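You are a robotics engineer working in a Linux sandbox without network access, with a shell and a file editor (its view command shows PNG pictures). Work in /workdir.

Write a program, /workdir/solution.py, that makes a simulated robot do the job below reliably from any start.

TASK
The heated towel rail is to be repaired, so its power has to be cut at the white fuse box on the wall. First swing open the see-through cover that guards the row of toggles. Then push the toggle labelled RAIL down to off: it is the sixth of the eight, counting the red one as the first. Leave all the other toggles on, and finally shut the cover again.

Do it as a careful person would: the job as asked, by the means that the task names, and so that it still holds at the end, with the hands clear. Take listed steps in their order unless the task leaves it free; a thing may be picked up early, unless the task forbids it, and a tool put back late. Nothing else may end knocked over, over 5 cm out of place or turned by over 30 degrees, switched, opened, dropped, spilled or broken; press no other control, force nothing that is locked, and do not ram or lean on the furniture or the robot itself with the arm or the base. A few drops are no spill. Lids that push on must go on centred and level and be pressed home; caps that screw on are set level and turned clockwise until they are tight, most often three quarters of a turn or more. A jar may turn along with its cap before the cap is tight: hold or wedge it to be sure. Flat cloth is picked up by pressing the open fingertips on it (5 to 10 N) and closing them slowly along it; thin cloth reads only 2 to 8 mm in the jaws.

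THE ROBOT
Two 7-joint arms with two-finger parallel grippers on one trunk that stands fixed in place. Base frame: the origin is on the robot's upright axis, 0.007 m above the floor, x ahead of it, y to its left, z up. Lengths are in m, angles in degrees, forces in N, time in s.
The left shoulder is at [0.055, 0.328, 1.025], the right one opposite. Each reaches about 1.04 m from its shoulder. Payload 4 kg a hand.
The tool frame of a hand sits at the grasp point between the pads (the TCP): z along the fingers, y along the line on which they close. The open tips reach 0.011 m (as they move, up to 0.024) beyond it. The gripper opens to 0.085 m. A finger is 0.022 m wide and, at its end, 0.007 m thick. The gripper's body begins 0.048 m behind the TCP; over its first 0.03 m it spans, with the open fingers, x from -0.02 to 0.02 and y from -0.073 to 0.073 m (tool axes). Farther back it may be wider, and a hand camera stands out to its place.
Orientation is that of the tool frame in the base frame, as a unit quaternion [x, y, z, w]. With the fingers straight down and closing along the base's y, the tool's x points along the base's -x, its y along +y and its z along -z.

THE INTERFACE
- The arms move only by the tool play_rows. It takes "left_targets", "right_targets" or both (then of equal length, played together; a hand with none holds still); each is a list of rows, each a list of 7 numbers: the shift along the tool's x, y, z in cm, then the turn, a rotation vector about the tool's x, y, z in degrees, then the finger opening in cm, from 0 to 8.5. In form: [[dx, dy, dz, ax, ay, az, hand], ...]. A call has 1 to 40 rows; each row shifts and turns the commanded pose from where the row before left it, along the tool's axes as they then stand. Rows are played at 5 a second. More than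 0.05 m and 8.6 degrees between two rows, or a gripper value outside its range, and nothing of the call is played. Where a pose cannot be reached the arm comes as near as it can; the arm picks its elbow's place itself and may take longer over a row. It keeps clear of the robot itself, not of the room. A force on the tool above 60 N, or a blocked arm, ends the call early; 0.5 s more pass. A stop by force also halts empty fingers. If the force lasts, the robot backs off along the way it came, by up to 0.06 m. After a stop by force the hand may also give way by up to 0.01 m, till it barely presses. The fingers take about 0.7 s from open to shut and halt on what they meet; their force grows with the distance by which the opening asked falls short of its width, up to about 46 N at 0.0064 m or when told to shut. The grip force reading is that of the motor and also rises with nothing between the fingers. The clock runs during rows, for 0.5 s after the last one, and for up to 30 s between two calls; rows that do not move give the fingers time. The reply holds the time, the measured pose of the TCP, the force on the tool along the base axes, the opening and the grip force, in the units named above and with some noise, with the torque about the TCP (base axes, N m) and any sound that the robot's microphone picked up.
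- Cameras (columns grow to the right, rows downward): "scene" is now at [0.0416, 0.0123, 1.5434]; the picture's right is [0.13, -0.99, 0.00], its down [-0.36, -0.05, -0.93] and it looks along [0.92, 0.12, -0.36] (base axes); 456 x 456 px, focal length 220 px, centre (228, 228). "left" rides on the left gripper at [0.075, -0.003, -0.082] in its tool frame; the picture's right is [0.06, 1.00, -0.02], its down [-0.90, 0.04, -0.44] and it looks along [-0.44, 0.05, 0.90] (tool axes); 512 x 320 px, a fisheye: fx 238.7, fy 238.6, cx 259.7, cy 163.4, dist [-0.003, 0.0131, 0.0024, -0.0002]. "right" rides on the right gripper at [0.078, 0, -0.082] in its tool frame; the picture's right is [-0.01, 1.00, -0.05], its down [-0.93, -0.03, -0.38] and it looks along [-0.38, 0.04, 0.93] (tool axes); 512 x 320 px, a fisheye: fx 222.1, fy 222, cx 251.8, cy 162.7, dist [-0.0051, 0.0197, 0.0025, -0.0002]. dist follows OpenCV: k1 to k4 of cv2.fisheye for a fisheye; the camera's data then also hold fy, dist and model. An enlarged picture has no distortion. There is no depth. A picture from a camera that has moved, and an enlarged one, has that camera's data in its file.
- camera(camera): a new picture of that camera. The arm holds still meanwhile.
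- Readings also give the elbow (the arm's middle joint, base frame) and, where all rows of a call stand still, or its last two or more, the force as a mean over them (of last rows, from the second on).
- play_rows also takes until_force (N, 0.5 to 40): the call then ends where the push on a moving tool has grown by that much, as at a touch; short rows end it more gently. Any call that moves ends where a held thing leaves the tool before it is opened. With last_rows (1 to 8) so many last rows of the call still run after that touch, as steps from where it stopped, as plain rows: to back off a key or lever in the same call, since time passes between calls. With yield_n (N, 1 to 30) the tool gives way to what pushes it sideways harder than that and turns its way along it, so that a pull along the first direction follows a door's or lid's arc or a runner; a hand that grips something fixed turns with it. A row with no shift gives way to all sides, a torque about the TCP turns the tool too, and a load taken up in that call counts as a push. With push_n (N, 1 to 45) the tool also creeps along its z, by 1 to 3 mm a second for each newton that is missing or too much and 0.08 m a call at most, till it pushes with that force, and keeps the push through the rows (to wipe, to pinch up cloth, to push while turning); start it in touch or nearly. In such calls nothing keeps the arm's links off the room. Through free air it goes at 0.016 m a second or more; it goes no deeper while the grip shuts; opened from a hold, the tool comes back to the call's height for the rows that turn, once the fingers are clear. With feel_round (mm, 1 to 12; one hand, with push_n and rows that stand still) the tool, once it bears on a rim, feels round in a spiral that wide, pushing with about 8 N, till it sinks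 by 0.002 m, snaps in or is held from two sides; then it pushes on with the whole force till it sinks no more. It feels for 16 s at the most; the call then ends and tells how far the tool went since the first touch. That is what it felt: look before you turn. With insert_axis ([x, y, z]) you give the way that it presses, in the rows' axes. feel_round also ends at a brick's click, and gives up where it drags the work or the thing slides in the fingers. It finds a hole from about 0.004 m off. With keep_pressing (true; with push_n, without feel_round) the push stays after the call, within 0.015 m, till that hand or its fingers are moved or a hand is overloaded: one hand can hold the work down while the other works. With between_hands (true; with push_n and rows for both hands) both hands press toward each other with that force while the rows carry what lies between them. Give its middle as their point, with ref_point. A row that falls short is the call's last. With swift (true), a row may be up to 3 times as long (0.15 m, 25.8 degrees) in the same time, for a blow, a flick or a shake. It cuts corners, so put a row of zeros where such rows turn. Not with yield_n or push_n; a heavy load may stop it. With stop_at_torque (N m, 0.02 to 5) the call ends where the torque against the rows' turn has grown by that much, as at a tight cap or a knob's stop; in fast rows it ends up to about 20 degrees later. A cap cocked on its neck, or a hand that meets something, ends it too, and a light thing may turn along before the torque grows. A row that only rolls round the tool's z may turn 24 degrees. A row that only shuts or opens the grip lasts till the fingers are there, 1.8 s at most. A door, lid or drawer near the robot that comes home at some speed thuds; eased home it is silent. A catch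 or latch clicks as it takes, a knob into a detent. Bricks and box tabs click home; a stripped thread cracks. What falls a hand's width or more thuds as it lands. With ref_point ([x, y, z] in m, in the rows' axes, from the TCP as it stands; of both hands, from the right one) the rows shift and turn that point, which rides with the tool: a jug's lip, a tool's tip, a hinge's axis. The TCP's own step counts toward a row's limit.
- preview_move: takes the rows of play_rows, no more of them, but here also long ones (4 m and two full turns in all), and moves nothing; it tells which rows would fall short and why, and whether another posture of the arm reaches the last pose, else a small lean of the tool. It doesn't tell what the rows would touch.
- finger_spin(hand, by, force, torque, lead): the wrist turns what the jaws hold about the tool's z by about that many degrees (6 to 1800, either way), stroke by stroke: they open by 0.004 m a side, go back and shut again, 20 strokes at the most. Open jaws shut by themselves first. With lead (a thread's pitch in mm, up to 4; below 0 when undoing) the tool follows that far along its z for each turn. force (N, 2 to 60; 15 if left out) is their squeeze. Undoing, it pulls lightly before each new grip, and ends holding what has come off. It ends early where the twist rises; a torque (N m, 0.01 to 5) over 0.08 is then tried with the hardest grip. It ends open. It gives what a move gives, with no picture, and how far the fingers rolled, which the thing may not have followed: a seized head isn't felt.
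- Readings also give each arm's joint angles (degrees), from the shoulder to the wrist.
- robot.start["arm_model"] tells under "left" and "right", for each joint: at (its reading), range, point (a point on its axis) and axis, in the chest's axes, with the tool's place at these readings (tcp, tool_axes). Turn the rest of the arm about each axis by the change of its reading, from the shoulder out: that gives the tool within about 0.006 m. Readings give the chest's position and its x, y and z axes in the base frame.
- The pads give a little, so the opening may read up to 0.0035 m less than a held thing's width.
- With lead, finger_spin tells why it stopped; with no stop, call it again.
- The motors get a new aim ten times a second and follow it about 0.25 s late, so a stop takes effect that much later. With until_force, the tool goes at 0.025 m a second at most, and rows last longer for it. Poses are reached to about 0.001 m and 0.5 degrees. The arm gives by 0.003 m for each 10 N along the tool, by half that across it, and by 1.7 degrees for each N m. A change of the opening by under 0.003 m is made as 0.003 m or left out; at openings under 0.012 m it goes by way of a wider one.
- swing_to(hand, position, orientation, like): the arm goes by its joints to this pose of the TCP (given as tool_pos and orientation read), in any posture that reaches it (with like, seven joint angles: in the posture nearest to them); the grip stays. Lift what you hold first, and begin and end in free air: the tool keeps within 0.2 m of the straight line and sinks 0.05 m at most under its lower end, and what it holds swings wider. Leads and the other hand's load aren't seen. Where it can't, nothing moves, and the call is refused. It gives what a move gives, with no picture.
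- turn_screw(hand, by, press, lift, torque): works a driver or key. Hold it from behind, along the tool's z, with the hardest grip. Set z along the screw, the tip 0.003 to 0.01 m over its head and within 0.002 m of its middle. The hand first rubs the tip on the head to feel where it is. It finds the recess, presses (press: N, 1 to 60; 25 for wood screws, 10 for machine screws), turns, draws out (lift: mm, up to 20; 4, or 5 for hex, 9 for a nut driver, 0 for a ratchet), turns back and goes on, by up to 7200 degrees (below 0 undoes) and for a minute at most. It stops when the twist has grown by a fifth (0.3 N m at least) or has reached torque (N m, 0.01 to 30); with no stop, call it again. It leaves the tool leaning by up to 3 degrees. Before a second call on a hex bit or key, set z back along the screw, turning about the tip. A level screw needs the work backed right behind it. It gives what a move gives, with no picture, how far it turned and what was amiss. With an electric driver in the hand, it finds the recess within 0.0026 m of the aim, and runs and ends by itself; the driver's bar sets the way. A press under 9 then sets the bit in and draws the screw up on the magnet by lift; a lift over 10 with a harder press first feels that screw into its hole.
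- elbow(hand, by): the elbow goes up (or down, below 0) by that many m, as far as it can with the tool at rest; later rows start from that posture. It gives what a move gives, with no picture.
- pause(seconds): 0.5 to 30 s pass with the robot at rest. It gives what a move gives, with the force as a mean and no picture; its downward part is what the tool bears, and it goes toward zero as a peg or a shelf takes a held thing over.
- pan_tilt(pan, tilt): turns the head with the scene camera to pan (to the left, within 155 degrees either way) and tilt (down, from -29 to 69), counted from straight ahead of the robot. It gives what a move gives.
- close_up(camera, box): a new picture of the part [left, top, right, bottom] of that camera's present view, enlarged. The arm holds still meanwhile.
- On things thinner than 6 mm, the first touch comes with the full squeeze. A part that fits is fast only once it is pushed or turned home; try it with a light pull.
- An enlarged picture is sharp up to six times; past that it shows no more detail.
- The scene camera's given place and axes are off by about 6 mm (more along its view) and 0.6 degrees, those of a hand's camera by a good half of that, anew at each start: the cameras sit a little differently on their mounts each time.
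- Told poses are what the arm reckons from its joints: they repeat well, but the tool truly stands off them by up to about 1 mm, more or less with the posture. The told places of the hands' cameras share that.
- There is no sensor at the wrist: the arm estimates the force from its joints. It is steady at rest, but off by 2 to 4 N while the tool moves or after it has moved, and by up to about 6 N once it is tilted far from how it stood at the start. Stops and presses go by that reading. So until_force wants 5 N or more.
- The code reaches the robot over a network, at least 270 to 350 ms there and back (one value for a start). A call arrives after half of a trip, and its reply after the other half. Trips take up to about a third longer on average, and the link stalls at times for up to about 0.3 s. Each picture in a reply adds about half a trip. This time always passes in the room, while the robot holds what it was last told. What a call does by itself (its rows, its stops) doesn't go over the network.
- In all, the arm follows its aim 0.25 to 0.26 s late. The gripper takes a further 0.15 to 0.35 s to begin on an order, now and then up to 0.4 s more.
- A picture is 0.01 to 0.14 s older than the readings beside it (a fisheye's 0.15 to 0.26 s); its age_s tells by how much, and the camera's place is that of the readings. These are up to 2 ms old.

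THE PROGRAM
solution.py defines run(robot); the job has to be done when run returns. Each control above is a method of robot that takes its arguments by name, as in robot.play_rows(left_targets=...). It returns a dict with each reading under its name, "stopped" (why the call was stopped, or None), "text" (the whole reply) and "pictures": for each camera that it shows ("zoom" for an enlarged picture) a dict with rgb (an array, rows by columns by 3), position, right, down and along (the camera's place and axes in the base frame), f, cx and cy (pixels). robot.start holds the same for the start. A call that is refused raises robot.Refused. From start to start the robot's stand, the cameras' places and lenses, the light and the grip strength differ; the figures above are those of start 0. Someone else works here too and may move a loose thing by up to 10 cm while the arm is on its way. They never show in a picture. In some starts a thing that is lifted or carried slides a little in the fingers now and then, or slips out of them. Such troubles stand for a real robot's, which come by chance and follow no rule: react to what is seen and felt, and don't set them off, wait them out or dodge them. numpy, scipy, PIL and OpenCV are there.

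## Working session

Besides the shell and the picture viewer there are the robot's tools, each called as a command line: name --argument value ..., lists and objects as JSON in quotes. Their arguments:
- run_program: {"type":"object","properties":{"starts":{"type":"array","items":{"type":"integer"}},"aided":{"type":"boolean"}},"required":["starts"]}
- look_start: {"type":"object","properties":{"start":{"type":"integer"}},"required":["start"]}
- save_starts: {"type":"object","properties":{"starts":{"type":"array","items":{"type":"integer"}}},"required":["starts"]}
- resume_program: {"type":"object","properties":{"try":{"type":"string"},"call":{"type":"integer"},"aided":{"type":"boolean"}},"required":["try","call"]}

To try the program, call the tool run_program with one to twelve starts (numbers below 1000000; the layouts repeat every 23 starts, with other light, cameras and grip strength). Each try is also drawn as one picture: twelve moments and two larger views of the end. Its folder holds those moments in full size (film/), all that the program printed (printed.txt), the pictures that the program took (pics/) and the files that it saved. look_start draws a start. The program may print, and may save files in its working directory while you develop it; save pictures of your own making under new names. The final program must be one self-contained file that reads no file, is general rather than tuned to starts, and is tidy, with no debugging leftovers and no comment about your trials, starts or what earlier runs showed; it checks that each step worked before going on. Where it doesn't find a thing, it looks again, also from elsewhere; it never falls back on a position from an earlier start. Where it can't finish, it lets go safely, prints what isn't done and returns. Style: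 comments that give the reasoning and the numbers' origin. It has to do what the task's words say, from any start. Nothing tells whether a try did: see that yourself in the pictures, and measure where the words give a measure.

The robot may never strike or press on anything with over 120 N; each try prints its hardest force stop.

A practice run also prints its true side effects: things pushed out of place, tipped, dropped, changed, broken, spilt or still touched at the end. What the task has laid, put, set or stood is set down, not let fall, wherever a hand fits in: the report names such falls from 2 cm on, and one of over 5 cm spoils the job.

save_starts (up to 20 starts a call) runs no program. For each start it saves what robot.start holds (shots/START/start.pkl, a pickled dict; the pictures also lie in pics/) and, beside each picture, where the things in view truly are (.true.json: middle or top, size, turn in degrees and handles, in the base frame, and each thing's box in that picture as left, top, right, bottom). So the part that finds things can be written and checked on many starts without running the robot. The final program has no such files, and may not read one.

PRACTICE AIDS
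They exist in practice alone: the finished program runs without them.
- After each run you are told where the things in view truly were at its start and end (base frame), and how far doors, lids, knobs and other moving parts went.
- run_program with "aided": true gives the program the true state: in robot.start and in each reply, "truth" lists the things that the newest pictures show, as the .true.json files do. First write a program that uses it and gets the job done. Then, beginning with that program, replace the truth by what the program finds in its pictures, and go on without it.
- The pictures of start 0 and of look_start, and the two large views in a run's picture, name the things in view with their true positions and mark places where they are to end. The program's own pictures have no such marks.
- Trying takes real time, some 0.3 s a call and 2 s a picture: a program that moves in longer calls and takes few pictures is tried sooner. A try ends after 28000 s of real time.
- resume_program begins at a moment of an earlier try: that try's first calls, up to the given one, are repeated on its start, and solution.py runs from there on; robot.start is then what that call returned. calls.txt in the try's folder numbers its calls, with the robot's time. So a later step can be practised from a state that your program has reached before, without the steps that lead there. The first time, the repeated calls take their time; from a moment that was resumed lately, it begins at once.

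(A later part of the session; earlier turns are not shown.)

```bash
cd /workdir && sed -n 900,1020p main.py; echo ------; cat dev.py; echo ------; cat st.py
```

```text
    def next_stroke(self, goal):
        """The arm that takes the cover nearest the goal, and the angle at which it is to let go."""
        able = [arm for arm in self.spans if self.short_of(arm, max(self.angle, 0.0)) < 1.5]
        if not able:
            raise Trouble("the cover's handle is out of reach")
        arm = min(able, key=lambda a: (self.short_of(a, goal), a.rest is None))
        if self.short_of(arm, goal) == 0.0:
            return arm, goal
        # Hand over in the middle of what both arms reach.
        lows, highs = zip(*self.spans.values())
        return arm, (max(lows) + min(highs)) / 2

    def move_cover(self, goal, within):
        for _ in range(6):      # two strokes at most, and some to spare for a miss or a slip
            if abs(self.angle - goal) < within:
                return
            arm, end = self.next_stroke(goal)
            self.survey(arm)
            led = self.take_fin(arm, end) and self.swing(arm, end)
            arm.set_jaws(FIN_JAWS)
            arm.withdraw()
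            seen = self.see_cover()
            # A cover that stands out from the wall is felt better than it is seen, unless it has moved since.
            if not led or end == 0.0 or abs(seen - self.angle) > 4.5:
                self.angle = seen

    def open_cover(self):
        self.move_cover(max(high for _, high in self.spans.values()), 5.0)
        if self.angle < OPEN_ENOUGH:
            raise Trouble(f"the cover opened by only {self.angle:.0f} degrees")

    def shut_cover(self):
        self.move_cover(0.0, SHUT_WITHIN)
        if self.angle >= SHUT_WITHIN:
            raise Trouble(f"the cover stays open by {self.angle:.0f} degrees")

    # The toggle

    def toggle_pose(self, arm, gap=0.002):
        """The (pose, cost) with a finger above and one below the toggle, the tips that far off the face.

        The upper finger's flat rubber pad does the pushing: a finger's sloping back would slide off.
        """
        options, handy = [], min(self.handy_heading(arm, self.box.point((SLOT_U[RAIL], 0.0, 0.0))), 12.0)
        for heading in np.arange(2.0, MAX_HEADING + 0.5):
            # Square to the wall the tip's middle belongs over the toggle; at 45 degrees, its corner.
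            aside = TOGGLE_HALF_WIDTH * (1.0 - heading / 45.0)
            corner = self.box.point((SLOT_U[RAIL] + aside, FACE_N, ON_Z)) + gap * self.box.out
            # Pointing up gains reach, but each degree takes the upper tip 0.5 mm back off the toggle.
            for pitch in range(7):
                facing = tool_orientation(self.box.yaw + heading, pitch)
                options.append(((corner - facing.apply(PAD_CORNER), facing),
                                ((heading - handy) / 25.0) ** 2 + (pitch / 2.5) ** 2))
        return arm.links.easiest(options)

    def push_toggle(self, arm, gap):
        """One go at the toggle; True if it was felt to come to a stop at the slot's lower end."""
        position, facing = self.toggle_pose(arm, gap)[0]
        back = -facing.apply(UP)
        way = [(position + distance * back, facing) for distance in (0.16, 0.035, 0.0)]
        if not arm.travel(way[0], way[1:]):
            return False
        arm.jaws, arm.way_back = TOGGLE_JAWS, way[1::-1]
        arm.follow(way[1:2])
        if not arm.creep(way[1:]):
            return False
        # The TCP's height when the upper pad lies on a toggle that is off.
        lowest = position[2] - arm.width / 2 + (TOGGLE_HALF_HEIGHT + OFF_Z - ON_Z) * self.box.mm
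        for force in (18, 29, 40):      # no harder than it needs; a switch may need 36 N
            stopped = arm.push(-UP, force, arm.pose[0][2] - lowest, step=0.003)
            left = arm.pose[0][2] - lowest
            if left < 0.001 or not stopped:
                break
        # Draw out level with the toggle as it now stands, so that the lower finger can't lift it.
        drop = (arm.pose[0][2] + 0.004 - position[2]) * UP
        arm.way_back = [(place + drop, facing) for place, _ in way[::-1]]
        return stopped and abs(left) < 0.004

    def toggle_arm(self):
        """The arm that gets at the toggle best; an idle one only if it does so clearly better."""
        arm = min(self.arms, key=lambda a: self.toggle_pose(a)[1] + 0.8 * (a.rest is None))
        if arm.links.slack(self.toggle_pose(arm)[0]) < LEAST_SLACK:
            raise Trouble("the toggle is out of reach")
        return arm

    def switch_off(self):
        arm = self.toggle_arm()
        self.survey(arm)
        for gap in (0.002, 0.0005, -0.001):     # after a miss, reach deeper
            felt_off = self.push_toggle(arm, gap)
            arm.withdraw()
            seen = self.sight.toggles()
            if seen[RAIL] < 0 or (felt_off and seen[RAIL] == 0):
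                if (np.delete(seen, RAIL) < 0).any():
                    print("Another toggle looks to be off as well.")
                return
        raise Trouble("the RAIL toggle did not go down")

    def let_go(self):
        """Release the fin, if it is held, and take both hands clear."""
        for arm in self.arms:
            if arm.jaws == 0.0:
                arm.set_jaws(FIN_JAWS)
                self.angle = self.felt_angle(arm)
                arm.way_back = self.way_to_fin(arm, self.angle)[2::-1]
            arm.withdraw()


def run(robot):
    job = Job(robot)
    steps = [("find the fuse box", job.locate), ("open the cover", job.open_cover),
             ("switch RAIL off", job.switch_off), ("shut the cover", job.shut_cover)]
    for k, (_, step) in enumerate(steps):
        try:
            step()
        except (Trouble, robot.Refused) as trouble:
            print(f"Stopped: {trouble}. Not done: {', '.join(name for name, _ in steps[k:])}.")
            with contextlib.suppress(Trouble, robot.Refused):
                job.let_go()
            return
    print("Done: RAIL is off and the cover is shut.")
------


# ---- development wrapper: logs only
import pickle as _pk, time as _tm
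_LOG=[]; _DATA=[]; _T={}
def _log(*a): _LOG.append(' '.join(str(x) for x in a))
def _r(v,n=1): return np.round(np.asarray(v,float),n).tolist()
class _Spy:
    def __init__(s,r): s._r=r; s.start=r.start; s.Refused=r.Refused; s._tr(r.start)
    def _tr(s,r):
        for x in r.get('truth') or []: _T[x['name']]=x
    def __getattr__(s,n):
        def f(**k):
            try: r=getattr(s._r,n)(**k); s._tr(r)
            except s.Refused as e: _log('REFUSED',n,_r(k.get('like',0),0),str(e)[:200]); raise
            if n=='play_rows':
                h='left' if 'left_targets' in k else 'right'
                ex=[l[:110] for l in r['text'].split('\n') if not l.startswith(('left_','right_','clock','chest','head','left joints','right joints','stops so'))]
                b=_T.get('job').box
                _log('  ',h[0],len(k[h+'_targets']),k.get('until_force',''),'t',r['clock'],_r(b.local(np.array(r[h+'_tool_pos']))),'F',_r(wall_axes(b.yaw)@r[h+'_force'],0),'w',r[h+'_grip_width'],'q',[int(v) for v in r[h+'_joint angles']],'el',[int(v) for v in b.local(np.array(r[h+'_elbow']))],_now(),_T.get('towel rail breaker',{}).get('now'),*ex)
            if 'click' in r['text'] and 'keys' not in _T: _T['keys']=1; _log('KEYS',[(k,r[k]) for k in r if k not in s.start],r['text'].count('click'))
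            if n=='swing_to':
                h=k['hand']; b=_T['job'].box
                ex=[l[:110] for l in r['text'].split('\n') if not l.startswith(('left_','right_','clock','chest','head','left joints','right joints','stops so'))]
                _log('  S',h[0],'t',r['clock'],[int(v) for v in b.local(np.array(r[h+'_tool_pos']))],'q',[int(v) for v in r[h+'_joint angles']],'dq',int(np.abs(np.array(r[h+'_joint angles'])-k['like']).max()),'el',[int(v) for v in b.local(np.array(r[h+'_elbow']))],_now(),*ex)
            if n=='close_up': _T['pic']=(k['camera'],r['pictures']['zoom'])
            return r
        return f
def _now(): return _T.get('fuse box cover',{}).get('now')
def _true():
    c=_T.get('c0')
    if not c: return None
    h=np.array(c['handles'][0]);p=np.array(c['pivot'])
    return Box([p[0],p[1],h[2]],(bearing(h-p)+c['now']+92.25+180)%360-180,np.linalg.norm((h-p)[:2])/.4055)
def _wrap(o,n,after):
    g=getattr(o,n) if not isinstance(o,dict) else o[n]
    def f(*a,**k):
        t=_tm.process_time(); r=g(*a,**k); after(r,_tm.process_time()-t,*a); return r
    if isinstance(o,dict): o[n]=f
    else: setattr(o,n,f)
def _bx(b): return None if b is None else (b.hinge,b.yaw,b.scale)
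def _m(r,t,s,cam):
    tb=_true(); _DATA.append(('measure',_T['pic'],r,_bx(s.box),_bx(tb)))
    _log('MEASURE',cam,r,'%.1fs'%t,'n',len(s.traced[-1][1].points) if r else '', 'scale %.3f'%s.box.scale,'mount',_r(s.mounts[cam],2),*(['err fin',_r(tb.local(s.box.point(FIN_PIVOT))-FIN_PIVOT),'hinge',_r(tb.local(s.box.hinge))] if tb else []))
def _c(r,t,view,box,angles):
    a=angles[r.argmax()]; far=abs(angles-a)>2
    _DATA.append(('cover',_T['pic'],(view.position,view.axes),_bx(box),angles,_now()))
    _log('COVER',view.camera,'%.1fs'%t,'%.1f'%a,'true',_now(),'score %.2f next %.2f'%(r.max(),r[far].max() if far.any() else 0))
def _g(r,t,view,box,i):
    if i==0: _DATA.append(('toggle',_T['pic'],(view.position,view.axes),_bx(box))); _log('TOGGLE')
    _LOG[-1]+=' %.2f'%r
_wrap(Sight,'measure',_m); _wrap(globals(),'cover_scores',_c); _wrap(globals(),'toggle_reading',_g)
_wrap(Job,'__init__',lambda r,t,s,*a:_T.update(job=s))
_wrap(Job,'locate',lambda r,t,s:_log('SPANS','%.1fs'%t,{a.hand:_r(v) for a,v in s.spans.items()}))
_wrap(Job,'swing',lambda r,t,s,arm,end:_log('SWING',arm.hand,end,r,'felt %.1f'%s.angle,'true',_now()))
_wrap(Arm,'travel',lambda r,t,s,*a:_log('TRAVEL','ok' if r else 'FAILED',s.hand,'%.1f'%getattr(s,'cost',0),'%.1fs'%t))
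_wrap(Job,'take_fin',lambda r,t,s,arm,end:_log('TAKE',arm.hand,r))
_wrap(Job,'push_toggle',lambda r,t,s,arm,gap:_log('PUSH',arm.hand,gap,r,'heading %.0f'%(bearing(arm.pose[1].apply(UP))-s.box.yaw),'pitch %.1f'%np.degrees(arm.pose[1].apply(UP)[2])))
_run=run
def run(robot):
    spy=_Spy(robot); _T['c0']=_T.get('fuse box cover')
    try: _run(spy)
    finally:
        open('log.txt','w').write('\n'.join(_LOG)+'\n'); _pk.dump(_DATA,open('data.pkl','wb'))
------
import re,sys,glob,numpy as np
lim=np.array([175,126,175,999,175,117,175])
for f in sorted(sum([glob.glob('runs/%s*/log.txt'%a) for a in sys.argv[1:]],[])):
    t=open(f).read(); Q=np.array([eval(x) for x in re.findall(r' q (\[.*?\])',t)]); E=np.array([eval(x) for x in re.findall(r' el (\[.*?\])',t)])
    dq=[int(x) for x in re.findall(r'dq (\d+)',t)]; F=np.array([eval(x) for x in re.findall(r' F (\[.*?\])',t)])
    k=int(f.split('start')[1].split('/')[0]); tg=re.findall('TOGGLE (.*)',t)
    print('%d(L%d)'%(k,k%23),'t',re.findall(r' t ([\d.]+)',t)[-1],'sw',len(dq),'dq',sorted(dq)[-2:],'ref',t.count('REFUSED'),'tf',t.count('FAILED'),'oor',t.count('out of reach'),'mg',(lim-abs(Q)).min(),'el',int(np.hypot(np.maximum(940-E[:,0],0),np.maximum(E[:,1]-215,0)).min()),'F',int(np.linalg.norm(F,axis=1).max()),
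      'M',''.join(x[0] for x in re.findall(r'MEASURE \w+ (\w+)',t)),'take',''.join(x[0] for x in re.findall(r'TAKE \w+ (\w+)',t)),'sw',''.join(x[0] for x in re.findall(r'SWING \w+ \S+ (\w+)',t)),'push',''.join(x[0] for x in re.findall(r'PUSH \w+ \S+ (\w+)',t)),'clk',t.count('click')-1,
      'cov',re.findall(r'COVER scene \S+ (\S+) true \S+ score (\S+)',t)[-1],'tog',tg and '%.2f'%min(abs(float(x)) for x in tg[-1].split()),*re.findall(r'err fin (\[.*?\])',t)[-1:])
```

```bash
cd /workdir && cat main.py dev.py > solution.py && python3 -c "import ast;ast.parse(open('solution.py').read())"
```

```text
(no output)
```

run_program --starts '[41,26,28,30,32,33]'

```text
start 41: the program ran to its end; ended at 234 s after 116 calls; force stops 0; side effects: none; picture: runs/017_start41/film.png
truly, at the start (base frame, m): fuse box cover middle [0.763, -0.159, 1.353], turned to 16.4 degrees (shut 0.0, open 110.0); key safe door middle [0.517, -0.492, 1.258], turned to 0.0 degrees (shut 0.0, open 110.0); wind-up torch switch middle [0.549, -0.403, 0.771], slid to 0.0 (shut 0.0, open 0.013); shoe dryer timer middle [0.477, -0.335, 0.734], turned to 0.0 degrees (shut 0.0, open 180.0); torch crank middle [0.611, -0.462, 0.781], turned to 0.0 degrees (shut 0.0, open 360.0); wind-up torch middle [0.58, -0.433, 0.745], turned -133.0 degrees
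truly, at the end (base frame, m): fuse box cover middle [0.799, -0.205, 1.353], turned to 0.0 degrees (shut 0.0, open 110.0); towel rail breaker middle [0.764, -0.259, 1.329], slid to -0.0 (shut 0.0, open 0.013); key safe door middle [0.517, -0.492, 1.258], turned to 0.0 degrees (shut 0.0, open 110.0); key safe middle wheel middle [0.515, -0.488, 1.379], turned to 0.0 degrees (shut 0.0, open 324.0); key safe left wheel middle [0.561, -0.44, 1.379], turned to 0.0 degrees (shut 0.0, open 324.0); key safe right wheel middle [0.47, -0.536, 1.379], turned to 0.0 degrees (shut 0.0, open 324.0); boiler breaker middle [0.702, -0.325, 1.342], slid to 0.0132 (shut 0.0, open 0.013); shoe dryer timer middle [0.477, -0.335, 0.734], turned to 0.0 degrees (shut 0.0, open 180.0); store sockets breaker middle [0.733, -0.292, 1.342], slid to 0.0132 (shut 0.0, open 0.013); torch crank middle [0.611, -0.462, 0.781], turned to 0.0 degrees (shut 0.0, open 360.0); wind-up torch middle [0.58, -0.433, 0.745], turned -133.0 degrees
truly, parts that move: fuse box cover turns from 0 (shut) to 110 (open) degrees: 16.4 at the start, -0 to 94.9 on the way, 0 at the end; key safe door turns from 0 (shut) to 110 (open) degrees: 0 at the start, 0 to 0 on the way, 0 at the end; wind-up torch switch slides from 0 (shut) to 13 (open) mm: 0 at the start, 0 to 0 on the way, 0 at the end; shoe dryer timer turns from 0 (shut) to 180 (open) degrees: 0 at the start, 0 to 0 on the way, 0 at the end; torch crank turns from 0 (shut) to 360 (open) degrees: 0 at the start, 0 to 0 on the way, 0 at the end; towel rail breaker slides from 0 (shut) to 13 (open) mm: 13.2 at the start, -0 to 13.2 on the way, -0 at the end; boiler breaker slides from 0 (shut) to 13 (open) mm: 13.2 at the start, 13.2 to 13.2 on the way, 13.2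 at the end; store sockets breaker slides from 0 (shut) to 13 (open) mm: 13.2 at the start, 13.2 to 13.2 on the way, 13.2 at the end
Done: RAIL is off and the cover is shut.

start 26: the program ran to its end; ended at 229 s after 115 calls; force stops 0; side effects: none; picture: runs/017_start26/film.png
truly, at the start (base frame, m): fuse box cover middle [0.883, -0.155, 1.322], turned to 0.0 degrees (shut 0.0, open 110.0); key safe door middle [0.571, -0.398, 1.229], turned to 0.0 degrees (shut 0.0, open 110.0); key safe middle wheel middle [0.569, -0.394, 1.348], turned to 0.0 degrees (shut 0.0, open 324.0); key safe left wheel middle [0.62, -0.353, 1.348], turned to 0.0 degrees (shut 0.0, open 324.0)
truly, at the end (base frame, m): fuse box cover middle [0.883, -0.155, 1.322], turned to 0.0 degrees (shut 0.0, open 110.0); towel rail breaker middle [0.842, -0.203, 1.299], slid to -0.0 (shut 0.0, open 0.013); key safe door middle [0.571, -0.398, 1.229], turned to 0.0 degrees (shut 0.0, open 110.0); key safe middle wheel middle [0.569, -0.394, 1.348], turned to 0.0 degrees (shut 0.0, open 324.0); key safe left wheel middle [0.62, -0.353, 1.348], turned to 0.0 degrees (shut 0.0, open 324.0); boiler breaker middle [0.773, -0.259, 1.312], slid to 0.013 (shut 0.0, open 0.013)
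truly, parts that move: fuse box cover turns from 0 (shut) to 110 (open) degrees: 0 at the start, 0 to 94.5 on the way, 0 at the end; key safe door turns from 0 (shut) to 110 (open) degrees: 0 at the start, 0 to 0 on the way, 0 at the end; key safe middle wheel turns from 0 (shut) to 324 (open) degrees: 0 at the start, 0 to 0 on the way, 0 at the end; key safe left wheel turns from 0 (shut) to 324 (open) degrees: 0 at the start, 0 to 0 on the way, 0 at the end; towel rail breaker slides from 0 (shut) to 13 (open) mm: 13 at the start, -0 to 13 on the way, -0 at the end; boiler breaker slides from 0 (shut) to 13 (open) mm: 13 at the start, 13 to 13 on the way, 13 at the end; laundry breaker slides from 0 (shut) to 13 (open) mm: 13 at the start, 13 to 13 on the way, 13 at the end; bench sockets breaker slides from 0 (shut) to 13 (open) mm: 13 at the start, 13 to 13 on the way, 13 at the end
Done: RAIL is off and the cover is shut.

start 28: the program ran to its end; ended at 197 s after 104 calls; force stops 0; side effects: none; picture: runs/017_start28/film.png
truly, at the start (base frame, m): fuse box cover middle [0.825, -0.012, 1.334], turned to 11.8 degrees (shut 0.0, open 110.0); key safe door middle [0.562, -0.317, 1.24], turned to 0.0 degrees (shut 0.0, open 110.0); key safe right wheel middle [0.513, -0.358, 1.36], turned to 0.0 degrees (shut 0.0, open 324.0); key safe middle wheel middle [0.56, -0.313, 1.36], turned to 0.0 degrees (shut 0.0, open 324.0); key safe left wheel middle [0.607, -0.268, 1.36], turned to 0.0 degrees (shut 0.0, open 324.0)
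truly, at the end (base frame, m): fuse box cover middle [0.851, -0.045, 1.334], turned to 0.0 degrees (shut 0.0, open 110.0); towel rail breaker middle [0.814, -0.097, 1.311], slid to 0.0 (shut 0.0, open 0.013); key safe door middle [0.562, -0.317, 1.24], turned to 0.0 degrees (shut 0.0, open 110.0); key safe right wheel middle [0.513, -0.358, 1.36], turned to 0.0 degrees (shut 0.0, open 324.0); key safe middle wheel middle [0.56, -0.313, 1.36], turned to 0.0 degrees (shut 0.0, open 324.0); key safe left wheel middle [0.607, -0.268, 1.36], turned to 0.0 degrees (shut 0.0, open 324.0)
truly, parts that move: fuse box cover turns from 0 (shut) to 110 (open) degrees: 11.8 at the start, -0 to 94.4 on the way, 0 at the end; key safe door turns from 0 (shut) to 110 (open) degrees: 0 at the start, 0 to 0 on the way, 0 at the end; key safe right wheel turns from 0 (shut) to 324 (open) degrees: 0 at the start, 0 to 0 on the way, 0 at the end; key safe middle wheel turns from 0 (shut) to 324 (open) degrees: 0 at the start, 0 to 0 on the way, 0 at the end; key safe left wheel turns from 0 (shut) to 324 (open) degrees: 0 at the start, 0 to 0 on the way, 0 at the end; towel rail breaker slides from 0 (shut) to 13 (open) mm: 13 at the start, -0 to 13 on the way, 0 at the end; laundry breaker slides from 0 (shut) to 13 (open) mm: 13 at the start, 13 to 13 on the way, 13 at the end; bench sockets breaker slides from 0 (shut) to 13 (open) mm: 13 at the start, 13 to 13 on the way, 13 at the end
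Done: RAIL is off and the cover is shut.

start 30: the program ran to its end; ended at 320 s after 168 calls; force stops 0; side effects: none; picture: runs/017_start30/film.png
truly, at the start (base frame, m): fuse box cover middle [0.894, -0.092, 1.464], turned to 14.5 degrees (shut 0.0, open 110.0); key safe door middle [0.605, -0.434, 1.36], turned to 0.0 degrees (shut 0.0, open 110.0); shoe dryer timer middle [0.571, -0.261, 0.791], turned to 0.0 degrees (shut 0.0, open 180.0); wind-up torch switch middle [0.644, -0.338, 0.831], slid to 0.0 (shut 0.0, open 0.014); key safe right wheel middle [0.551, -0.479, 1.492], turned to 0.0 degrees (shut 0.0, open 324.0); key safe middle wheel middle [0.603, -0.429, 1.492], turned to 0.0 degrees (shut 0.0, open 324.0); wind-up torch middle [0.677, -0.372, 0.803], turned -137.0 degrees; torch crank middle [0.709, -0.406, 0.841], turned to 0.0 degrees (shut 0.0, open 360.0)
truly, at the end (base frame, m): fuse box cover middle [0.928, -0.138, 1.464], turned to -0.0 degrees (shut 0.0, open 110.0); towel rail breaker middle [0.887, -0.194, 1.438], slid to -0.0 (shut 0.0, open 0.014); key safe door middle [0.605, -0.434, 1.36], turned to 0.0 degrees (shut 0.0, open 110.0); shoe dryer timer middle [0.571, -0.261, 0.791], turned to 0.0 degrees (shut 0.0, open 180.0); wind-up torch switch middle [0.644, -0.338, 0.831], slid to 0.0 (shut 0.0, open 0.014); wind-up torch middle [0.677, -0.372, 0.803], turned -137.0 degrees; torch crank middle [0.709, -0.406, 0.841], turned to 0.0 degrees (shut 0.0, open 360.0)
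truly, parts that move: fuse box cover turns from 0 (shut) to 110 (open) degrees: 14.5 at the start, -0 to 94.6 on the way, -0 at the end; key safe door turns from 0 (shut) to 110 (open) degrees: 0 at the start, 0 to 0 on the way, 0 at the end; shoe dryer timer turns from 0 (shut) to 180 (open) degrees: 0 at the start, 0 to 0 on the way, 0 at the end; wind-up torch switch slides from 0 (shut) to 14 (open) mm: 0 at the start, 0 to 0 on the way, 0 at the end; key safe right wheel turns from 0 (shut) to 324 (open) degrees: 0 at the start, 0 to 0 on the way, 0 at the end; key safe middle wheel turns from 0 (shut) to 324 (open) degrees: 0 at the start, 0 to 0 on the way, 0 at the end; torch crank turns from 0 (shut) to 360 (open) degrees: 0 at the start, 0 to 0 on the way, 0 at the end; towel rail breaker slides from 0 (shut) to 14 (open) mm: 14.4 at the start, -0 to 14.4 on the way, -0 at the end
Done: RAIL is off and the cover is shut.

start 32: the program ran to its end; ended at 340 s after 181 calls; force stops 0; side effects: none; picture: runs/017_start32/film.png
truly, at the start (base frame, m): fuse box cover middle [0.908, -0.198, 1.505], turned to 0.0 degrees (shut 0.0, open 110.0); shoe dryer timer middle [0.552, -0.35, 0.814], turned to 0.0 degrees (shut 0.0, open 180.0); wind-up torch switch middle [0.632, -0.424, 0.855], slid to 0.0 (shut 0.0, open 0.015); key safe door middle [0.599, -0.524, 1.398], turned to 0.0 degrees (shut 0.0, open 110.0); wind-up torch middle [0.668, -0.456, 0.827], turned -133.0 degrees; torch crank middle [0.703, -0.488, 0.866], turned to -0.0 degrees (shut 0.0, open 360.0)
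truly, at the end (base frame, m): fuse box cover middle [0.908, -0.198, 1.505], turned to -0.0 degrees (shut 0.0, open 110.0); towel rail breaker middle [0.87, -0.259, 1.478], slid to -0.0 (shut 0.0, open 0.015); shoe dryer timer middle [0.552, -0.35, 0.814], turned to 0.0 degrees (shut 0.0, open 180.0); wind-up torch switch middle [0.632, -0.424, 0.855], slid to 0.0 (shut 0.0, open 0.015); key safe door middle [0.599, -0.524, 1.398], turned to 0.0 degrees (shut 0.0, open 110.0); wind-up torch middle [0.668, -0.456, 0.827], turned -133.0 degrees; torch crank middle [0.703, -0.488, 0.866], turned to -0.0 degrees (shut 0.0, open 360.0)
truly, parts that move: fuse box cover turns from 0 (shut) to 110 (open) degrees: 0 at the start, 0 to 94 on the way, -0 at the end; shoe dryer timer turns from 0 (shut) to 180 (open) degrees: 0 at the start, 0 to 0 on the way, 0 at the end; wind-up torch switch slides from 0 (shut) to 15 (open) mm: 0 at the start, 0 to 0 on the way, 0 at the end; key safe door turns from 0 (shut) to 110 (open) degrees: 0 at the start, 0 to 0 on the way, 0 at the end; torch crank turns from 0 (shut) to 360 (open) degrees: -0 at the start, -0 to -0 on the way, -0 at the end; towel rail breaker slides from 0 (shut) to 15 (open) mm: 14.7 at the start, -0 to 14.7 on the way, -0 at the end; laundry breaker slides from 0 (shut) to 15 (open) mm: 14.7 at the start, 14.7 to 14.7 on the way, 14.7 at the end; bench sockets breaker slides from 0 (shut) to 15 (open) mm: 14.7 at the start, 14.7 to 14.7 on the way, 14.7 at the end
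Done: RAIL is off and the cover is shut.

start 33: the program ran to its end; ended at 209 s after 108 calls; force stops 0; side effects: none; picture: runs/017_start33/film.png
truly, at the start (base frame, m): fuse box cover middle [0.921, -0.048, 1.392], turned to 0.0 degrees (shut 0.0, open 110.0); key safe door middle [0.612, -0.322, 1.294], turned to 0.0 degrees (shut 0.0, open 110.0); key safe right wheel middle [0.56, -0.363, 1.419], turned to 0.0 degrees (shut 0.0, open 324.0); key safe middle wheel middle [0.61, -0.318, 1.419], turned to 0.0 degrees (shut 0.0, open 324.0); key safe left wheel middle [0.66, -0.272, 1.419], turned to 0.0 degrees (shut 0.0, open 324.0)
truly, at the end (base frame, m): fuse box cover middle [0.921, -0.048, 1.392], turned to -0.0 degrees (shut 0.0, open 110.0); towel rail breaker middle [0.881, -0.101, 1.368], slid to -0.0 (shut 0.0, open 0.014); key safe door middle [0.612, -0.322, 1.294], turned to 0.0 degrees (shut 0.0, open 110.0); key safe right wheel middle [0.56, -0.363, 1.419], turned to 0.0 degrees (shut 0.0, open 324.0); key safe middle wheel middle [0.61, -0.318, 1.419], turned to 0.0 degrees (shut 0.0, open 324.0); key safe left wheel middle [0.66, -0.272, 1.419], turned to 0.0 degrees (shut 0.0, open 324.0)
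truly, parts that move: fuse box cover turns from 0 (shut) to 110 (open) degrees: 0 at the start, 0 to 94.5 on the way, -0 at the end; key safe door turns from 0 (shut) to 110 (open) degrees: 0 at the start, 0 to 0 on the way, 0 at the end; key safe right wheel turns from 0 (shut) to 324 (open) degrees: 0 at the start, 0 to 0 on the way, 0 at the end; key safe middle wheel turns from 0 (shut) to 324 (open) degrees: 0 at the start, 0 to 0 on the way, 0 at the end; key safe left wheel turns from 0 (shut) to 324 (open) degrees: 0 at the start, 0 to 0 on the way, 0 at the end; towel rail breaker slides from 0 (shut) to 14 (open) mm: 13.6 at the start, -0 to 13.6 on the way, -0 at the end; store sockets breaker slides from 0 (shut) to 14 (open) mm: 13.6 at the start, 13.6 to 13.6 on the way, 13.6 at the end; laundry breaker slides from 0 (shut) to 14 (open) mm: 13.6 at the start, 13.6 to 13.6 on the way, 13.6 at the end
Done: RAIL is off and the cover is shut.
```

```bash
cd /workdir && python3 st.py 017
```

```text
26(L3) t 227.3 sw 9 dq [57, 57] ref 0 tf 1 oor 0 mg 7 el 630 F 10 M TTTTT take TT sw TT push T clk 1 cov ('-0.3', '0.81') tog 0.61
28(L5) t 195.8 sw 5 dq [4, 5] ref 0 tf 0 oor 0 mg 13 el 563 F 11 M TTTTT take TT sw TT push T clk 1 cov ('-0.3', '0.81') tog 0.69
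30(L7) t 319.1 sw 7 dq [9, 13] ref 0 tf 0 oor 0 mg 19 el 177 F 12 M TTTTTTTTT take TTT sw TTT push F clk 1 cov ('-0.4', '0.79') tog 0.64
32(L9) t 338.8 sw 3 dq [2, 3] ref 0 tf 0 oor 0 mg 21 el 278 F 13 M TTTTTTTTT take TTTT sw TTTT push T clk 1 cov ('-0.6', '0.77') tog 0.56
33(L10) t 208.4 sw 4 dq [3, 5] ref 0 tf 0 oor 0 mg 11 el 489 F 12 M TTTTT take TT sw TT push T clk 1 cov ('-0.3', '0.76') tog 0.65
41(L18) t 232.4 sw 11 dq [8, 9] ref 0 tf 0 oor 0 mg 26 el 656 F 11 M TTTTT take TT sw TT push T clk 1 cov ('-0.2', '0.85') tog 0.68
```

View /workdir/runs/017_start32/film.png

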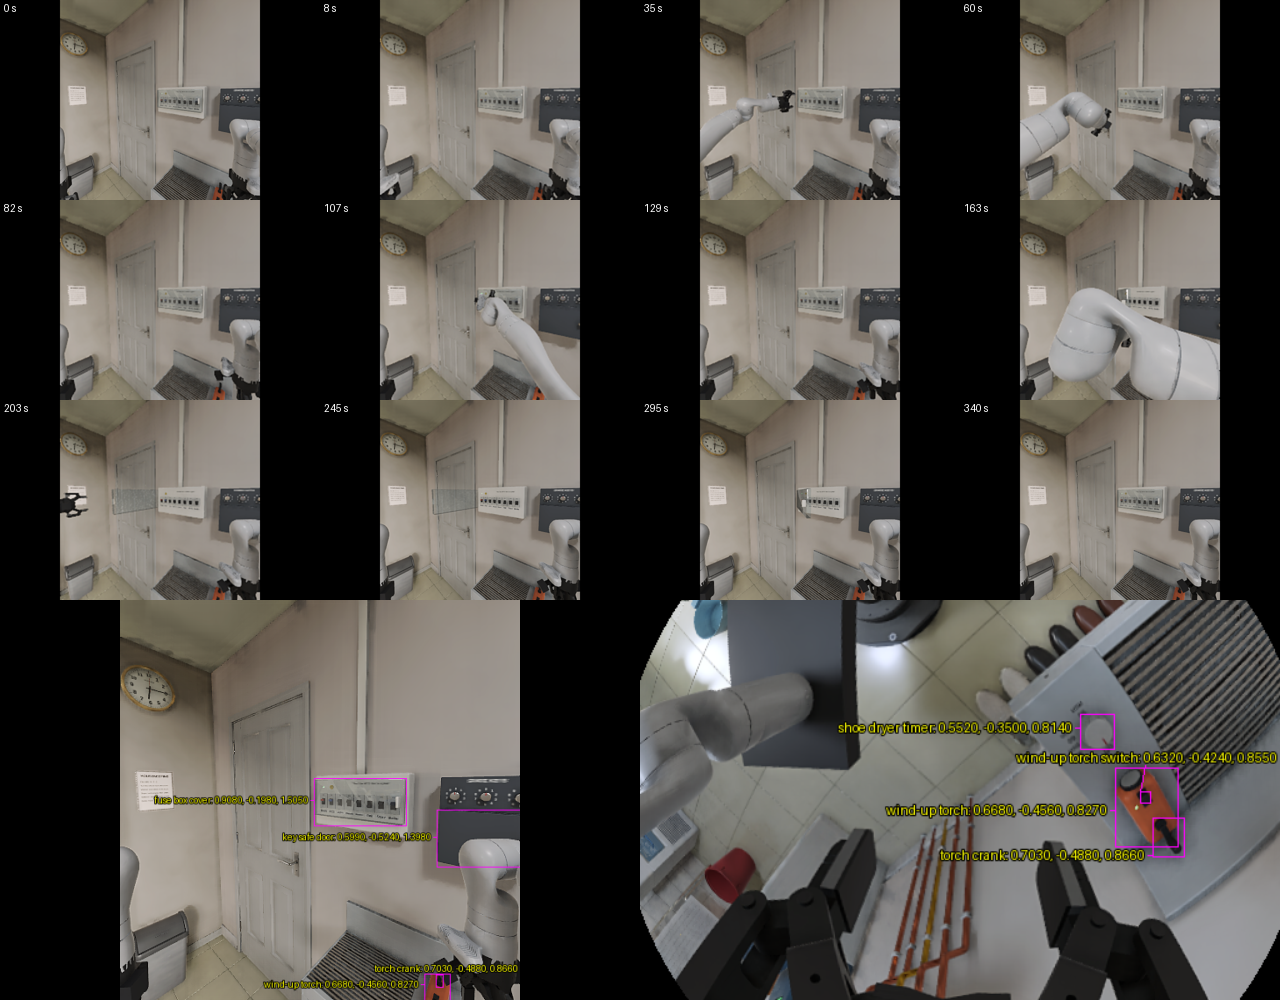

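```bash
cd /workdir && grep -n -B9 -A3 "PUSH" runs/017_start30/log.txt | cut -c1-260; echo; grep -n -B6 "PUSH" runs/017_start33/log.txt | cut -c1-260; echo; sed -n 1,50p runs/017_start26/log.txt | cut -c1-200
```

```text
115-   r 3  t 195.9 [516.1, 176.9, -146.6] F [-2.0, 3.0, 0.0] w 0.0853 q [52, 0, 23, 81, 36, 57, 47] el [960, 436, -18] None None
116-   r 3  t 197.5 [446.9, 155.1, -78.8] F [-3.0, 4.0, -2.0] w 0.0853 q [53, 5, 22, 78, 55, 47, 29] el [915, 444, -21] None None
117-   r 3  t 198.9 [379.6, 133.2, -9.7] F [-2.0, 4.0, -1.0] w 0.0853 q [56, 15, 31, 72, 76, 38, 6] el [845, 462, -35] None None
118-TRAVEL ok right 0.6 1.8s
119-   r 7  t 201.4 [307.9, 34.5, -11.3] F [-4.0, 3.0, -1.0] w 0.026 q [35, 29, 23, 49, 57, 30, 24] el [753, 407, -75] None None
120-   r 8 10 t 203.9 [289.6, 6.1, -11.0] F [-2.0, 4.0, -0.0] w 0.026 q [29, 35, 18, 39, 51, 32, 32] el [727, 378, -94] None None
121-   r 17 18 t 206.9 [289.9, 6.8, -20.7] F [-3.0, 5.0, 0.0] w 0.026 q [31, 34, 21, 43, 54, 30, 27] el [729, 386, -92] None None stopped in row 11 (right hand): the force on the tool changed by as much as was asked; the commanded pose now 
122-   r 20 29 t 209.7 [291.3, 6.7, -21.4] F [-3.0, 3.0, 3.0] w 0.026 q [32, 34, 25, 47, 57, 26, 21] el [730, 394, -90] None None stopped in row 10 (right hand): the force on the tool changed by as much as was asked; the commanded pose now 
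123-   r 26 40 t 214.6 [294.6, 6.7, -36.5] F [-4.0, 3.0, 3.0] w 0.0265 q [39, 34, 39, 55, 68, 18, 2] el [724, 420, -92] None None stopped in row 20 (right hand): the force on the tool changed by as much as was asked; the commanded pose now 
124:PUSH right 0.002 False heading 36 pitch 5.4
125-   r 15  t 218.7 [378.7, 134.3, -33.4] F [-3.0, 1.0, 0.0] w 0.026 q [56, 15, 29, 75, 81, 38, 1] el [847, 460, -34] None None
126-   r 3  t 220.7 [446.8, 156.6, -96.6] F [-3.0, 4.0, 1.0] w 0.026 q [54, 5, 23, 82, 58, 45, 24] el [917, 444, -20] None None
127-   r 3  t 222.2 [515.6, 178.3, -159.1] F [-3.0, 5.0, 1.0] w 0.026 q [51, -1, 22, 83, 37, 56, 45] el [961, 436, -18] None None

75-TRAVEL ok left 0.9 1.8s
76-   l 7  t 128.6 [292.1, 41.6, -11.2] F [-2.0, -0.0, 3.0] w 0.0264 q [28, 37, 14, 49, -84, 17, -14] el [515, 635, -33] None None
77-   l 8 10 t 131.0 [284.6, 6.8, -11.1] F [-2.0, -1.0, 3.0] w 0.0264 q [30, 44, 21, 37, -76, 19, -30] el [510, 594, -68] None None
78-   l 17 18 t 133.8 [284.3, 8.0, -18.8] F [-3.0, 1.0, 4.0] w 0.0268 q [29, 43, 16, 40, -80, 17, -22] el [505, 601, -62] None None stopped in row 10 (left hand): the force on the tool changed by as much as was asked; the commanded pose now l
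79-   l 21 29 t 136.7 [284.6, 8.4, -19.2] F [-4.0, -0.0, 6.0] w 0.0264 q [27, 42, 10, 42, -85, 13, -12] el [499, 606, -60] None None stopped in row 11 (left hand): the force on the tool changed by as much as was asked; the commanded pose now l
80-   l 26 40 t 141.3 [286.6, 10.3, -34.0] F [-4.0, -0.0, 5.0] w 0.0264 q [27, 42, 9, 48, -121, 14, 24] el [501, 609, -57] None None stopped in row 19 (left hand): the force on the tool changed by as much as was asked; the commanded pose now l
81:PUSH left 0.002 True heading 14 pitch 5.2

MEASURE scene True 0.2s n 89 scale 0.900 mount [-0.0, -0.0, -0.01, -0.36, 0.19, -0.5]
COVER scene 0.5s -0.3 true None score 0.83 next 0.47
   l 4  t 5.7 [292.2, 758.0, -350.4] F [-0.0, -0.0, 1.0] w 0.0853 q [111, -38, 73, 109, 36, 84, 133] el [317, 1104, 23] None None
TRAVEL ok left 0.5 0.1s
   l 5  t 8.0 [291.9, 758.9, -349.4] F [-0.0, 0.0, 1.0] w 0.0853 q [106, -29, 79, 109, 29, 78, 110] el [379, 1088, 64] None None
   l 5  t 9.9 [291.6, 757.6, -350.1] F [1.0, -0.0, 0.0] w 0.0853 q [102, -18, 85, 109, 19, 72, 90] el [447, 1053, 96] None None
   l 5  t 11.8 [292.8, 757.2, -350.5] F [-0.0, 1.0, 0.0] w 0.0853 q [99, -9, 92, 110, 10, 69, 68] el [505, 1008, 114] None None
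   l 5  t 13.7 [291.7, 758.4, -350.1] F [-0.0, -1.0, 0.0] w 0.0853 q [104, -4, 103, 109, 4, 69, 42] el [532, 978, 119] None None
TRAVEL ok left 0.2 0.5s
   l 5  t 16.0 [291.6, 758.3, -350.1] F [-1.0, -1.0, -1.0] w 0.0853 q [108, -3, 109, 109, 3, 68, 11] el [540, 970, 118] None None
   l 5  t 17.9 [291.5, 758.6, -349.9] F [0.0, -0.0, 1.0] w 0.0853 q [110, -3, 110, 109, 3, 69, -23] el [538, 969, 119] None None
   l 5  t 19.8 [291.0, 757.6, -350.0] F [1.0, 0.0, 1.0] w 0.0853 q [113, -3, 115, 109, 2, 68, -55] el [543, 965, 119] None None
   l 5  t 21.6 [292.5, 758.5, -350.0] F [1.0, 0.0, -0.0] w 0.0853 q [113, -2, 115, 110, 2, 68, -88] el [550, 962, 118] None None
TRAVEL ok left 0.3 0.5s
   l 4  t 24.6 [265.7, 650.7, -275.4] F [0.0, 1.0, -0.0] w 0.0853 q [117, 2, 119, 101, -9, 64, -78] el [582, 945, 118] None None
   l 4  t 26.3 [242.4, 544.0, -199.4] F [-0.0, 1.0, -0.0] w 0.0853 q [117, 0, 114, 94, -15, 56, -74] el [568, 953, 119] None None
   l 4  t 28.0 [216.5, 437.2, -125.6] F [-2.0, 2.0, 3.0] w 0.0853 q [129, -8, 113, 89, -10, 41, -74] el [503, 968, 115] None None
   l 4  t 29.6 [191.1, 329.6, -51.4] F [-1.0, 2.0, 0.0] w 0.0853 q [143, -20, 115, 80, -1, 28, -74] el [411, 948, 92] None None
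   l 4  t 31.3 [165.8, 222.5, 25.1] F [-1.0, 3.0, 1.0] w 0.0853 q [156, -34, 113, 67, 6, 17, -64] el [321, 889, 41] None None
TRAVEL ok left 0.4 1.4s
MEASURE left True 0.6s n 96 scale 0.934 mount [1.68, -0.4, -1.17, -0.04, -0.03, 0.19]
   l 3  t 35.5 [158.5, 227.0, 39.6] F [-1.0, 3.0, 1.0] w 0.0853 q [153, -47, 99, 63, 15, 17, -41] el [260, 878, -7] None None
   l 3  t 37.2 [127.9, 213.7, 34.9] F [-1.0, 3.0, 2.0] w 0.0853 q [157, -60, 85, 52, 24, 27, -14] el [204, 844, -89] None None
TRAVEL ok left 3.8 1.0s
MEASURE left True 0.2s n 96 scale 0.934 mount [1.87, -2.05, -1.59, -0.02, -0.12, 0.15]
   l 4  t 41.1 [154.3, 214.3, 15.0] F [-2.0, 3.0, 1.0] w 0.0853 q [154, -50, 99, 66, 13, 10, -42] el [243, 872, -27] None None
  S l t 42.3 [153, 213, 15] q [154, -51, 99, 65, 14, 12, -41] dq 57 el [239, 869, -30] None
  S l t 43.4 [153, 213, 15] q [154, -51, 99, 65, 14, 12, -41] dq 57 el [240, 870, -30] None
  S l t 44.5 [153, 213, 15] q [154, -51, 99, 65, 14, 12, -41] dq 57 el [240, 870, -30] None
   l 4  t 46.2 [178.4, 214.3, -3.1] F [-2.0, 2.0, 2.0] w 0.0853 q [156, -40, 112, 73, -1, 3, -62] el [301, 869, 28] None None
   l 4  t 48.1 [203.5, 213.7, -22.8] F [-1.0, 2.0, 1.0] w 0.0853 q [164, -32, 128, 75, -18, 5, -81] el [367, 854, 68] None None
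TRAVEL ok left 7.8 1.1s
MEASURE left True 0.2s n 72 scale 0.928 mount [2.58, -1.94, -3.54, 0.02, -0.07, 0.18]
TRAVEL FAILED left 41.9 1.2s
  S l t 57.0 [204, 211, -25] q [157, -39, 108, 75, 69, 11, -157] dq 6 el [311, 868, 33] None
   l 3  t 58.6 [229.9, 213.5, -0.7] F [-2.0, 2.0, 1.0] w 0.0853 q [168, -28, 124, 76, 81, 15, -167] el [399, 851, 80] None None
  S l t 61.2 [228, 213, -1] q [161, -44, 90, 76, 103, 37, -166] dq 1 el [288, 845, 6] None
   l 3  t 62.8 [253.7, 215.4, 22.8] F [-1.0, 2.0, 3.0] w 0.0853 q [168, -38, 97, 75, 107, 46, -160] el [338, 825, 38] None None
TRAVEL ok left 18.4 0.9s
MEASURE left True 0.2s n 96 scale 0.926 mount [3.21, -1.04, -5.33, 0.04, -0.07, 0.18]
   l 4  t 66.5 [265.7, 322.6, -46.3] F [-2.0, 0.0, 2.0] w 0.0853 q [152, -33, 85, 86, 85, 54, -154] el [345, 903, 62] None None
   l 4  t 68.2 [277.8, 430.1, -116.4] F [-1.0, 1.0, 1.0] w 0.0853 q [139, -32, 73, 92, 69, 65, -149] el [339, 960, 62] None None
   l 4  t 70.0 [290.5, 538.5, -184.9] F [-1.0, 0.0, 1.0] w 0.0853 q [129, -35, 65, 97, 57, 76, -147] el [322, 1008, 49] None None
   l 4  t 71.7 [300.8, 648.2, -253.8] F [-1.0, -0.0, 2.0] w 0.0853 q [122, -40, 64, 102, 47, 85, -146] el [300, 1049, 25] None None
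   l 4  t 73.4 [313.6, 755.8, -323.2] F [-1.0, -1.0, 1.0] w 0.0853 q [115, -46, 67, 109, 41, 91, -145] el [281, 1094, -5] None None
TRAVEL ok left 4.1 0.7s
SPANS 10.9s {'left': [0.0, 95.0], 'right': [0.0, 68.0]}
   l 3  t 79.5 [325.9, 660.5, -269.9] F [-0.0, 1.0, 1.0] w 0.0853 q [119, -44, 60, 106, 45, 84, -144] el [283, 1071, 4] None None
   l 3  t 80.9 [336.7, 568.9, -214.4] F [-1.0, 0.0, 1.0] w 0.0853 q [123, -44, 56, 105, 53, 74, -144] el [280, 1051, 7] None None
  S l t 83.4 [336, 568, -215] q [102, -23, 65, 105, 24, 54, -116] dq 5 el [437, 1067, 97] None
```

```bash
cd /workdir && for f in runs/01[2-7]*/log.txt; do echo $f; grep -B4 "PUSH" $f | grep -E "^ +[lr] [0-9]+ (18|29|40) |PUSH" | sed -E 's/q \[[^]]*\] el \[[^]]*\]//' | cut -c1-135; done
```

```text
runs/012_start17/log.txt
   l 18 18 t 100.4 [284.3, 5.0, -18.7] F [-1.0, -1.0, 2.0] w 0.0266  90.9 0.0148 stopped in row 9 (left hand): the force on the tool ch
   l 21 29 t 104.0 [284.1, 4.6, -33.2] F [1.0, -5.0, 5.0] w 0.0266  90.9 -0.0 stopped in row 14 (left hand): the force on the tool chan
PUSH left 0.002 True heading 12 pitch 1.9
runs/012_start21/log.txt
PUSH right 0.002 False heading 45 pitch -36.5
PUSH right 0.0005 False heading 45 pitch -36.5
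PUSH right -0.001 False heading 45 pitch -43.7
runs/012_start4/log.txt
   r 18 18 t 186.8 [290.3, 4.4, -35.0] F [-1.0, -6.0, 3.0] w 0.0264  90.9 -0.0 stopped in row 16 (right hand): the force on the tool ch
PUSH right 0.002 True heading 39 pitch 0.5
runs/015_start17/log.txt
   l 18 18 t 131.9 [284.3, 3.2, -19.1] F [-1.0, -2.0, 2.0] w 0.0266  91.9 0.0149 stopped in row 9 (left hand): the force on the tool ch
   l 21 29 t 135.5 [284.2, 2.6, -33.7] F [1.0, -3.0, 5.0] w 0.0266  91.9 -0.0 stopped in row 14 (left hand): the force on the tool chan
PUSH left 0.002 True heading 2 pitch 2.3
runs/015_start18/log.txt
   l 17 18 t 148.9 [281.6, 6.9, -20.6] F [-2.0, 1.0, 6.0] w 0.0264  94.4 0.0131 stopped in row 10 (left hand): the force on the tool ch
   l 20 29 t 152.9 [281.5, 6.7, -35.1] F [-4.0, 0.0, 7.0] w 0.0264  94.4 -0.0 stopped in row 16 (left hand): the force on the tool chan
PUSH left 0.002 True heading 2 pitch 2.3
runs/015_start21/log.txt
   r 18 18 t 212.9 [291.7, 4.4, -18.9] F [1.0, -5.0, 7.0] w 0.0264  89.6 0.0145 stopped in row 10 (right hand): the force on the tool c
   r 21 29 t 215.8 [293.1, 5.4, -19.9] F [1.0, -4.0, 7.0] w 0.0272  89.6 0.014 stopped in row 10 (right hand): the force on the tool ch
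   r 26 40 t 220.6 [297.3, 7.0, -34.7] F [-0.0, -6.0, 10.0] w 0.0272  89.6 -0.0 stopped in row 19 (right hand): the force on the tool c
PUSH right 0.002 True heading 45 pitch 6.1
runs/015_start4/log.txt
   r 18 18 t 214.0 [290.6, 5.1, -34.8] F [-2.0, -5.0, 3.0] w 0.0264  91.4 -0.0 stopped in row 16 (right hand): the force on the tool ch
PUSH right 0.002 True heading 38 pitch 0.9
runs/016_start13/log.txt
   l 17 18 t 129.2 [283.7, 8.1, -21.4] F [0.0, 4.0, 3.0] w 0.0265  94.4 0.0132 stopped in row 10 (left hand): the force on the tool cha
   l 20 29 t 133.3 [284.1, 7.9, -36.2] F [-0.0, 4.0, 2.0] w 0.0265  94.4 -0.0 stopped in row 16 (left hand): the force on the tool chan
PUSH left 0.002 True heading 10 pitch 2.4
runs/016_start17/log.txt
   l 17 18 t 131.8 [283.3, 3.6, -18.2] F [-0.0, -2.0, 3.0] w 0.0259  90.6 0.0149 stopped in row 9 (left hand): the force on the tool ch
   l 21 29 t 135.5 [283.2, 2.8, -32.6] F [-0.0, -5.0, 6.0] w 0.0259  90.6 -0.0 stopped in row 14 (left hand): the force on the tool cha
PUSH left 0.002 True heading 2 pitch 2.2
runs/016_start18/log.txt
   l 17 18 t 164.5 [281.1, 6.7, -20.8] F [-3.0, 0.0, 6.0] w 0.0264  94.4 0.0131 stopped in row 11 (left hand): the force on the tool ch
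   l 20 29 t 168.7 [281.2, 6.4, -35.0] F [-3.0, -0.0, 6.0] w 0.0264  94.4 -0.0 stopped in row 17 (left hand): the force on the tool cha
PUSH left 0.002 True heading 2 pitch 2.5
runs/016_start8/log.txt
   r 18 18 t 218.2 [291.4, 5.7, -32.5] F [2.0, -3.0, 3.0] w 0.0259  92.1 -0.0 stopped in row 15 (right hand): the force on the tool cha
PUSH right 0.002 True heading 39 pitch 0.5
runs/017_start26/log.txt
   l 17 18 t 158.4 [282.2, 7.0, -35.4] F [-3.0, 2.0, 2.0] w 0.0265  None None stopped in row 14 (left hand): the force on the tool chan
PUSH left 0.002 True heading 7 pitch 0.5
runs/017_start28/log.txt
   l 17 18 t 123.8 [280.3, 6.7, -19.9] F [-2.0, -2.0, 1.0] w 0.0264  None None stopped in row 11 (left hand): the force on the tool cha
   l 20 29 t 126.9 [280.1, 6.1, -20.5] F [0.0, -2.0, 2.0] w 0.0264  None None stopped in row 11 (left hand): the force on the tool chan
   l 26 40 t 131.8 [280.2, 4.9, -35.2] F [-0.0, -2.0, 2.0] w 0.0264  None None stopped in row 21 (left hand): the force on the tool cha
PUSH left 0.002 True heading 2 pitch 5.5
runs/017_start30/log.txt
   r 17 18 t 206.9 [289.9, 6.8, -20.7] F [-3.0, 5.0, 0.0] w 0.026  None None stopped in row 11 (right hand): the force on the tool chan
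   r 20 29 t 209.7 [291.3, 6.7, -21.4] F [-3.0, 3.0, 3.0] w 0.026  None None stopped in row 10 (right hand): the force on the tool chan
   r 26 40 t 214.6 [294.6, 6.7, -36.5] F [-4.0, 3.0, 3.0] w 0.0265  None None stopped in row 20 (right hand): the force on the tool cha
PUSH right 0.002 False heading 36 pitch 5.4
runs/017_start32/log.txt
   r 18 18 t 229.0 [288.1, 4.6, -19.2] F [7.0, -2.0, 0.0] w 0.026  None None stopped in row 9 (right hand): the force on the tool chang
   r 21 29 t 232.5 [287.9, 3.9, -33.6] F [3.0, -3.0, 2.0] w 0.026  None None stopped in row 13 (right hand): the force on the tool chan
PUSH right 0.002 True heading 31 pitch 0.7
runs/017_start33/log.txt
   l 17 18 t 133.8 [284.3, 8.0, -18.8] F [-3.0, 1.0, 4.0] w 0.0268  None None stopped in row 10 (left hand): the force on the tool chan
   l 21 29 t 136.7 [284.6, 8.4, -19.2] F [-4.0, -0.0, 6.0] w 0.0264  None None stopped in row 11 (left hand): the force on the tool cha
   l 26 40 t 141.3 [286.6, 10.3, -34.0] F [-4.0, -0.0, 5.0] w 0.0264  None None stopped in row 19 (left hand): the force on the tool ch
PUSH left 0.002 True heading 14 pitch 5.2
runs/017_start41/log.txt
   l 17 18 t 150.7 [281.7, 6.8, -20.7] F [-4.0, -0.0, 8.0] w 0.0259  None None stopped in row 11 (left hand): the force on the tool cha
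   l 20 29 t 154.9 [281.8, 7.3, -35.2] F [-4.0, -1.0, 7.0] w 0.0265  None None stopped in row 16 (left hand): the force on the tool cha
PUSH left 0.002 True heading 2 pitch 2.6
```

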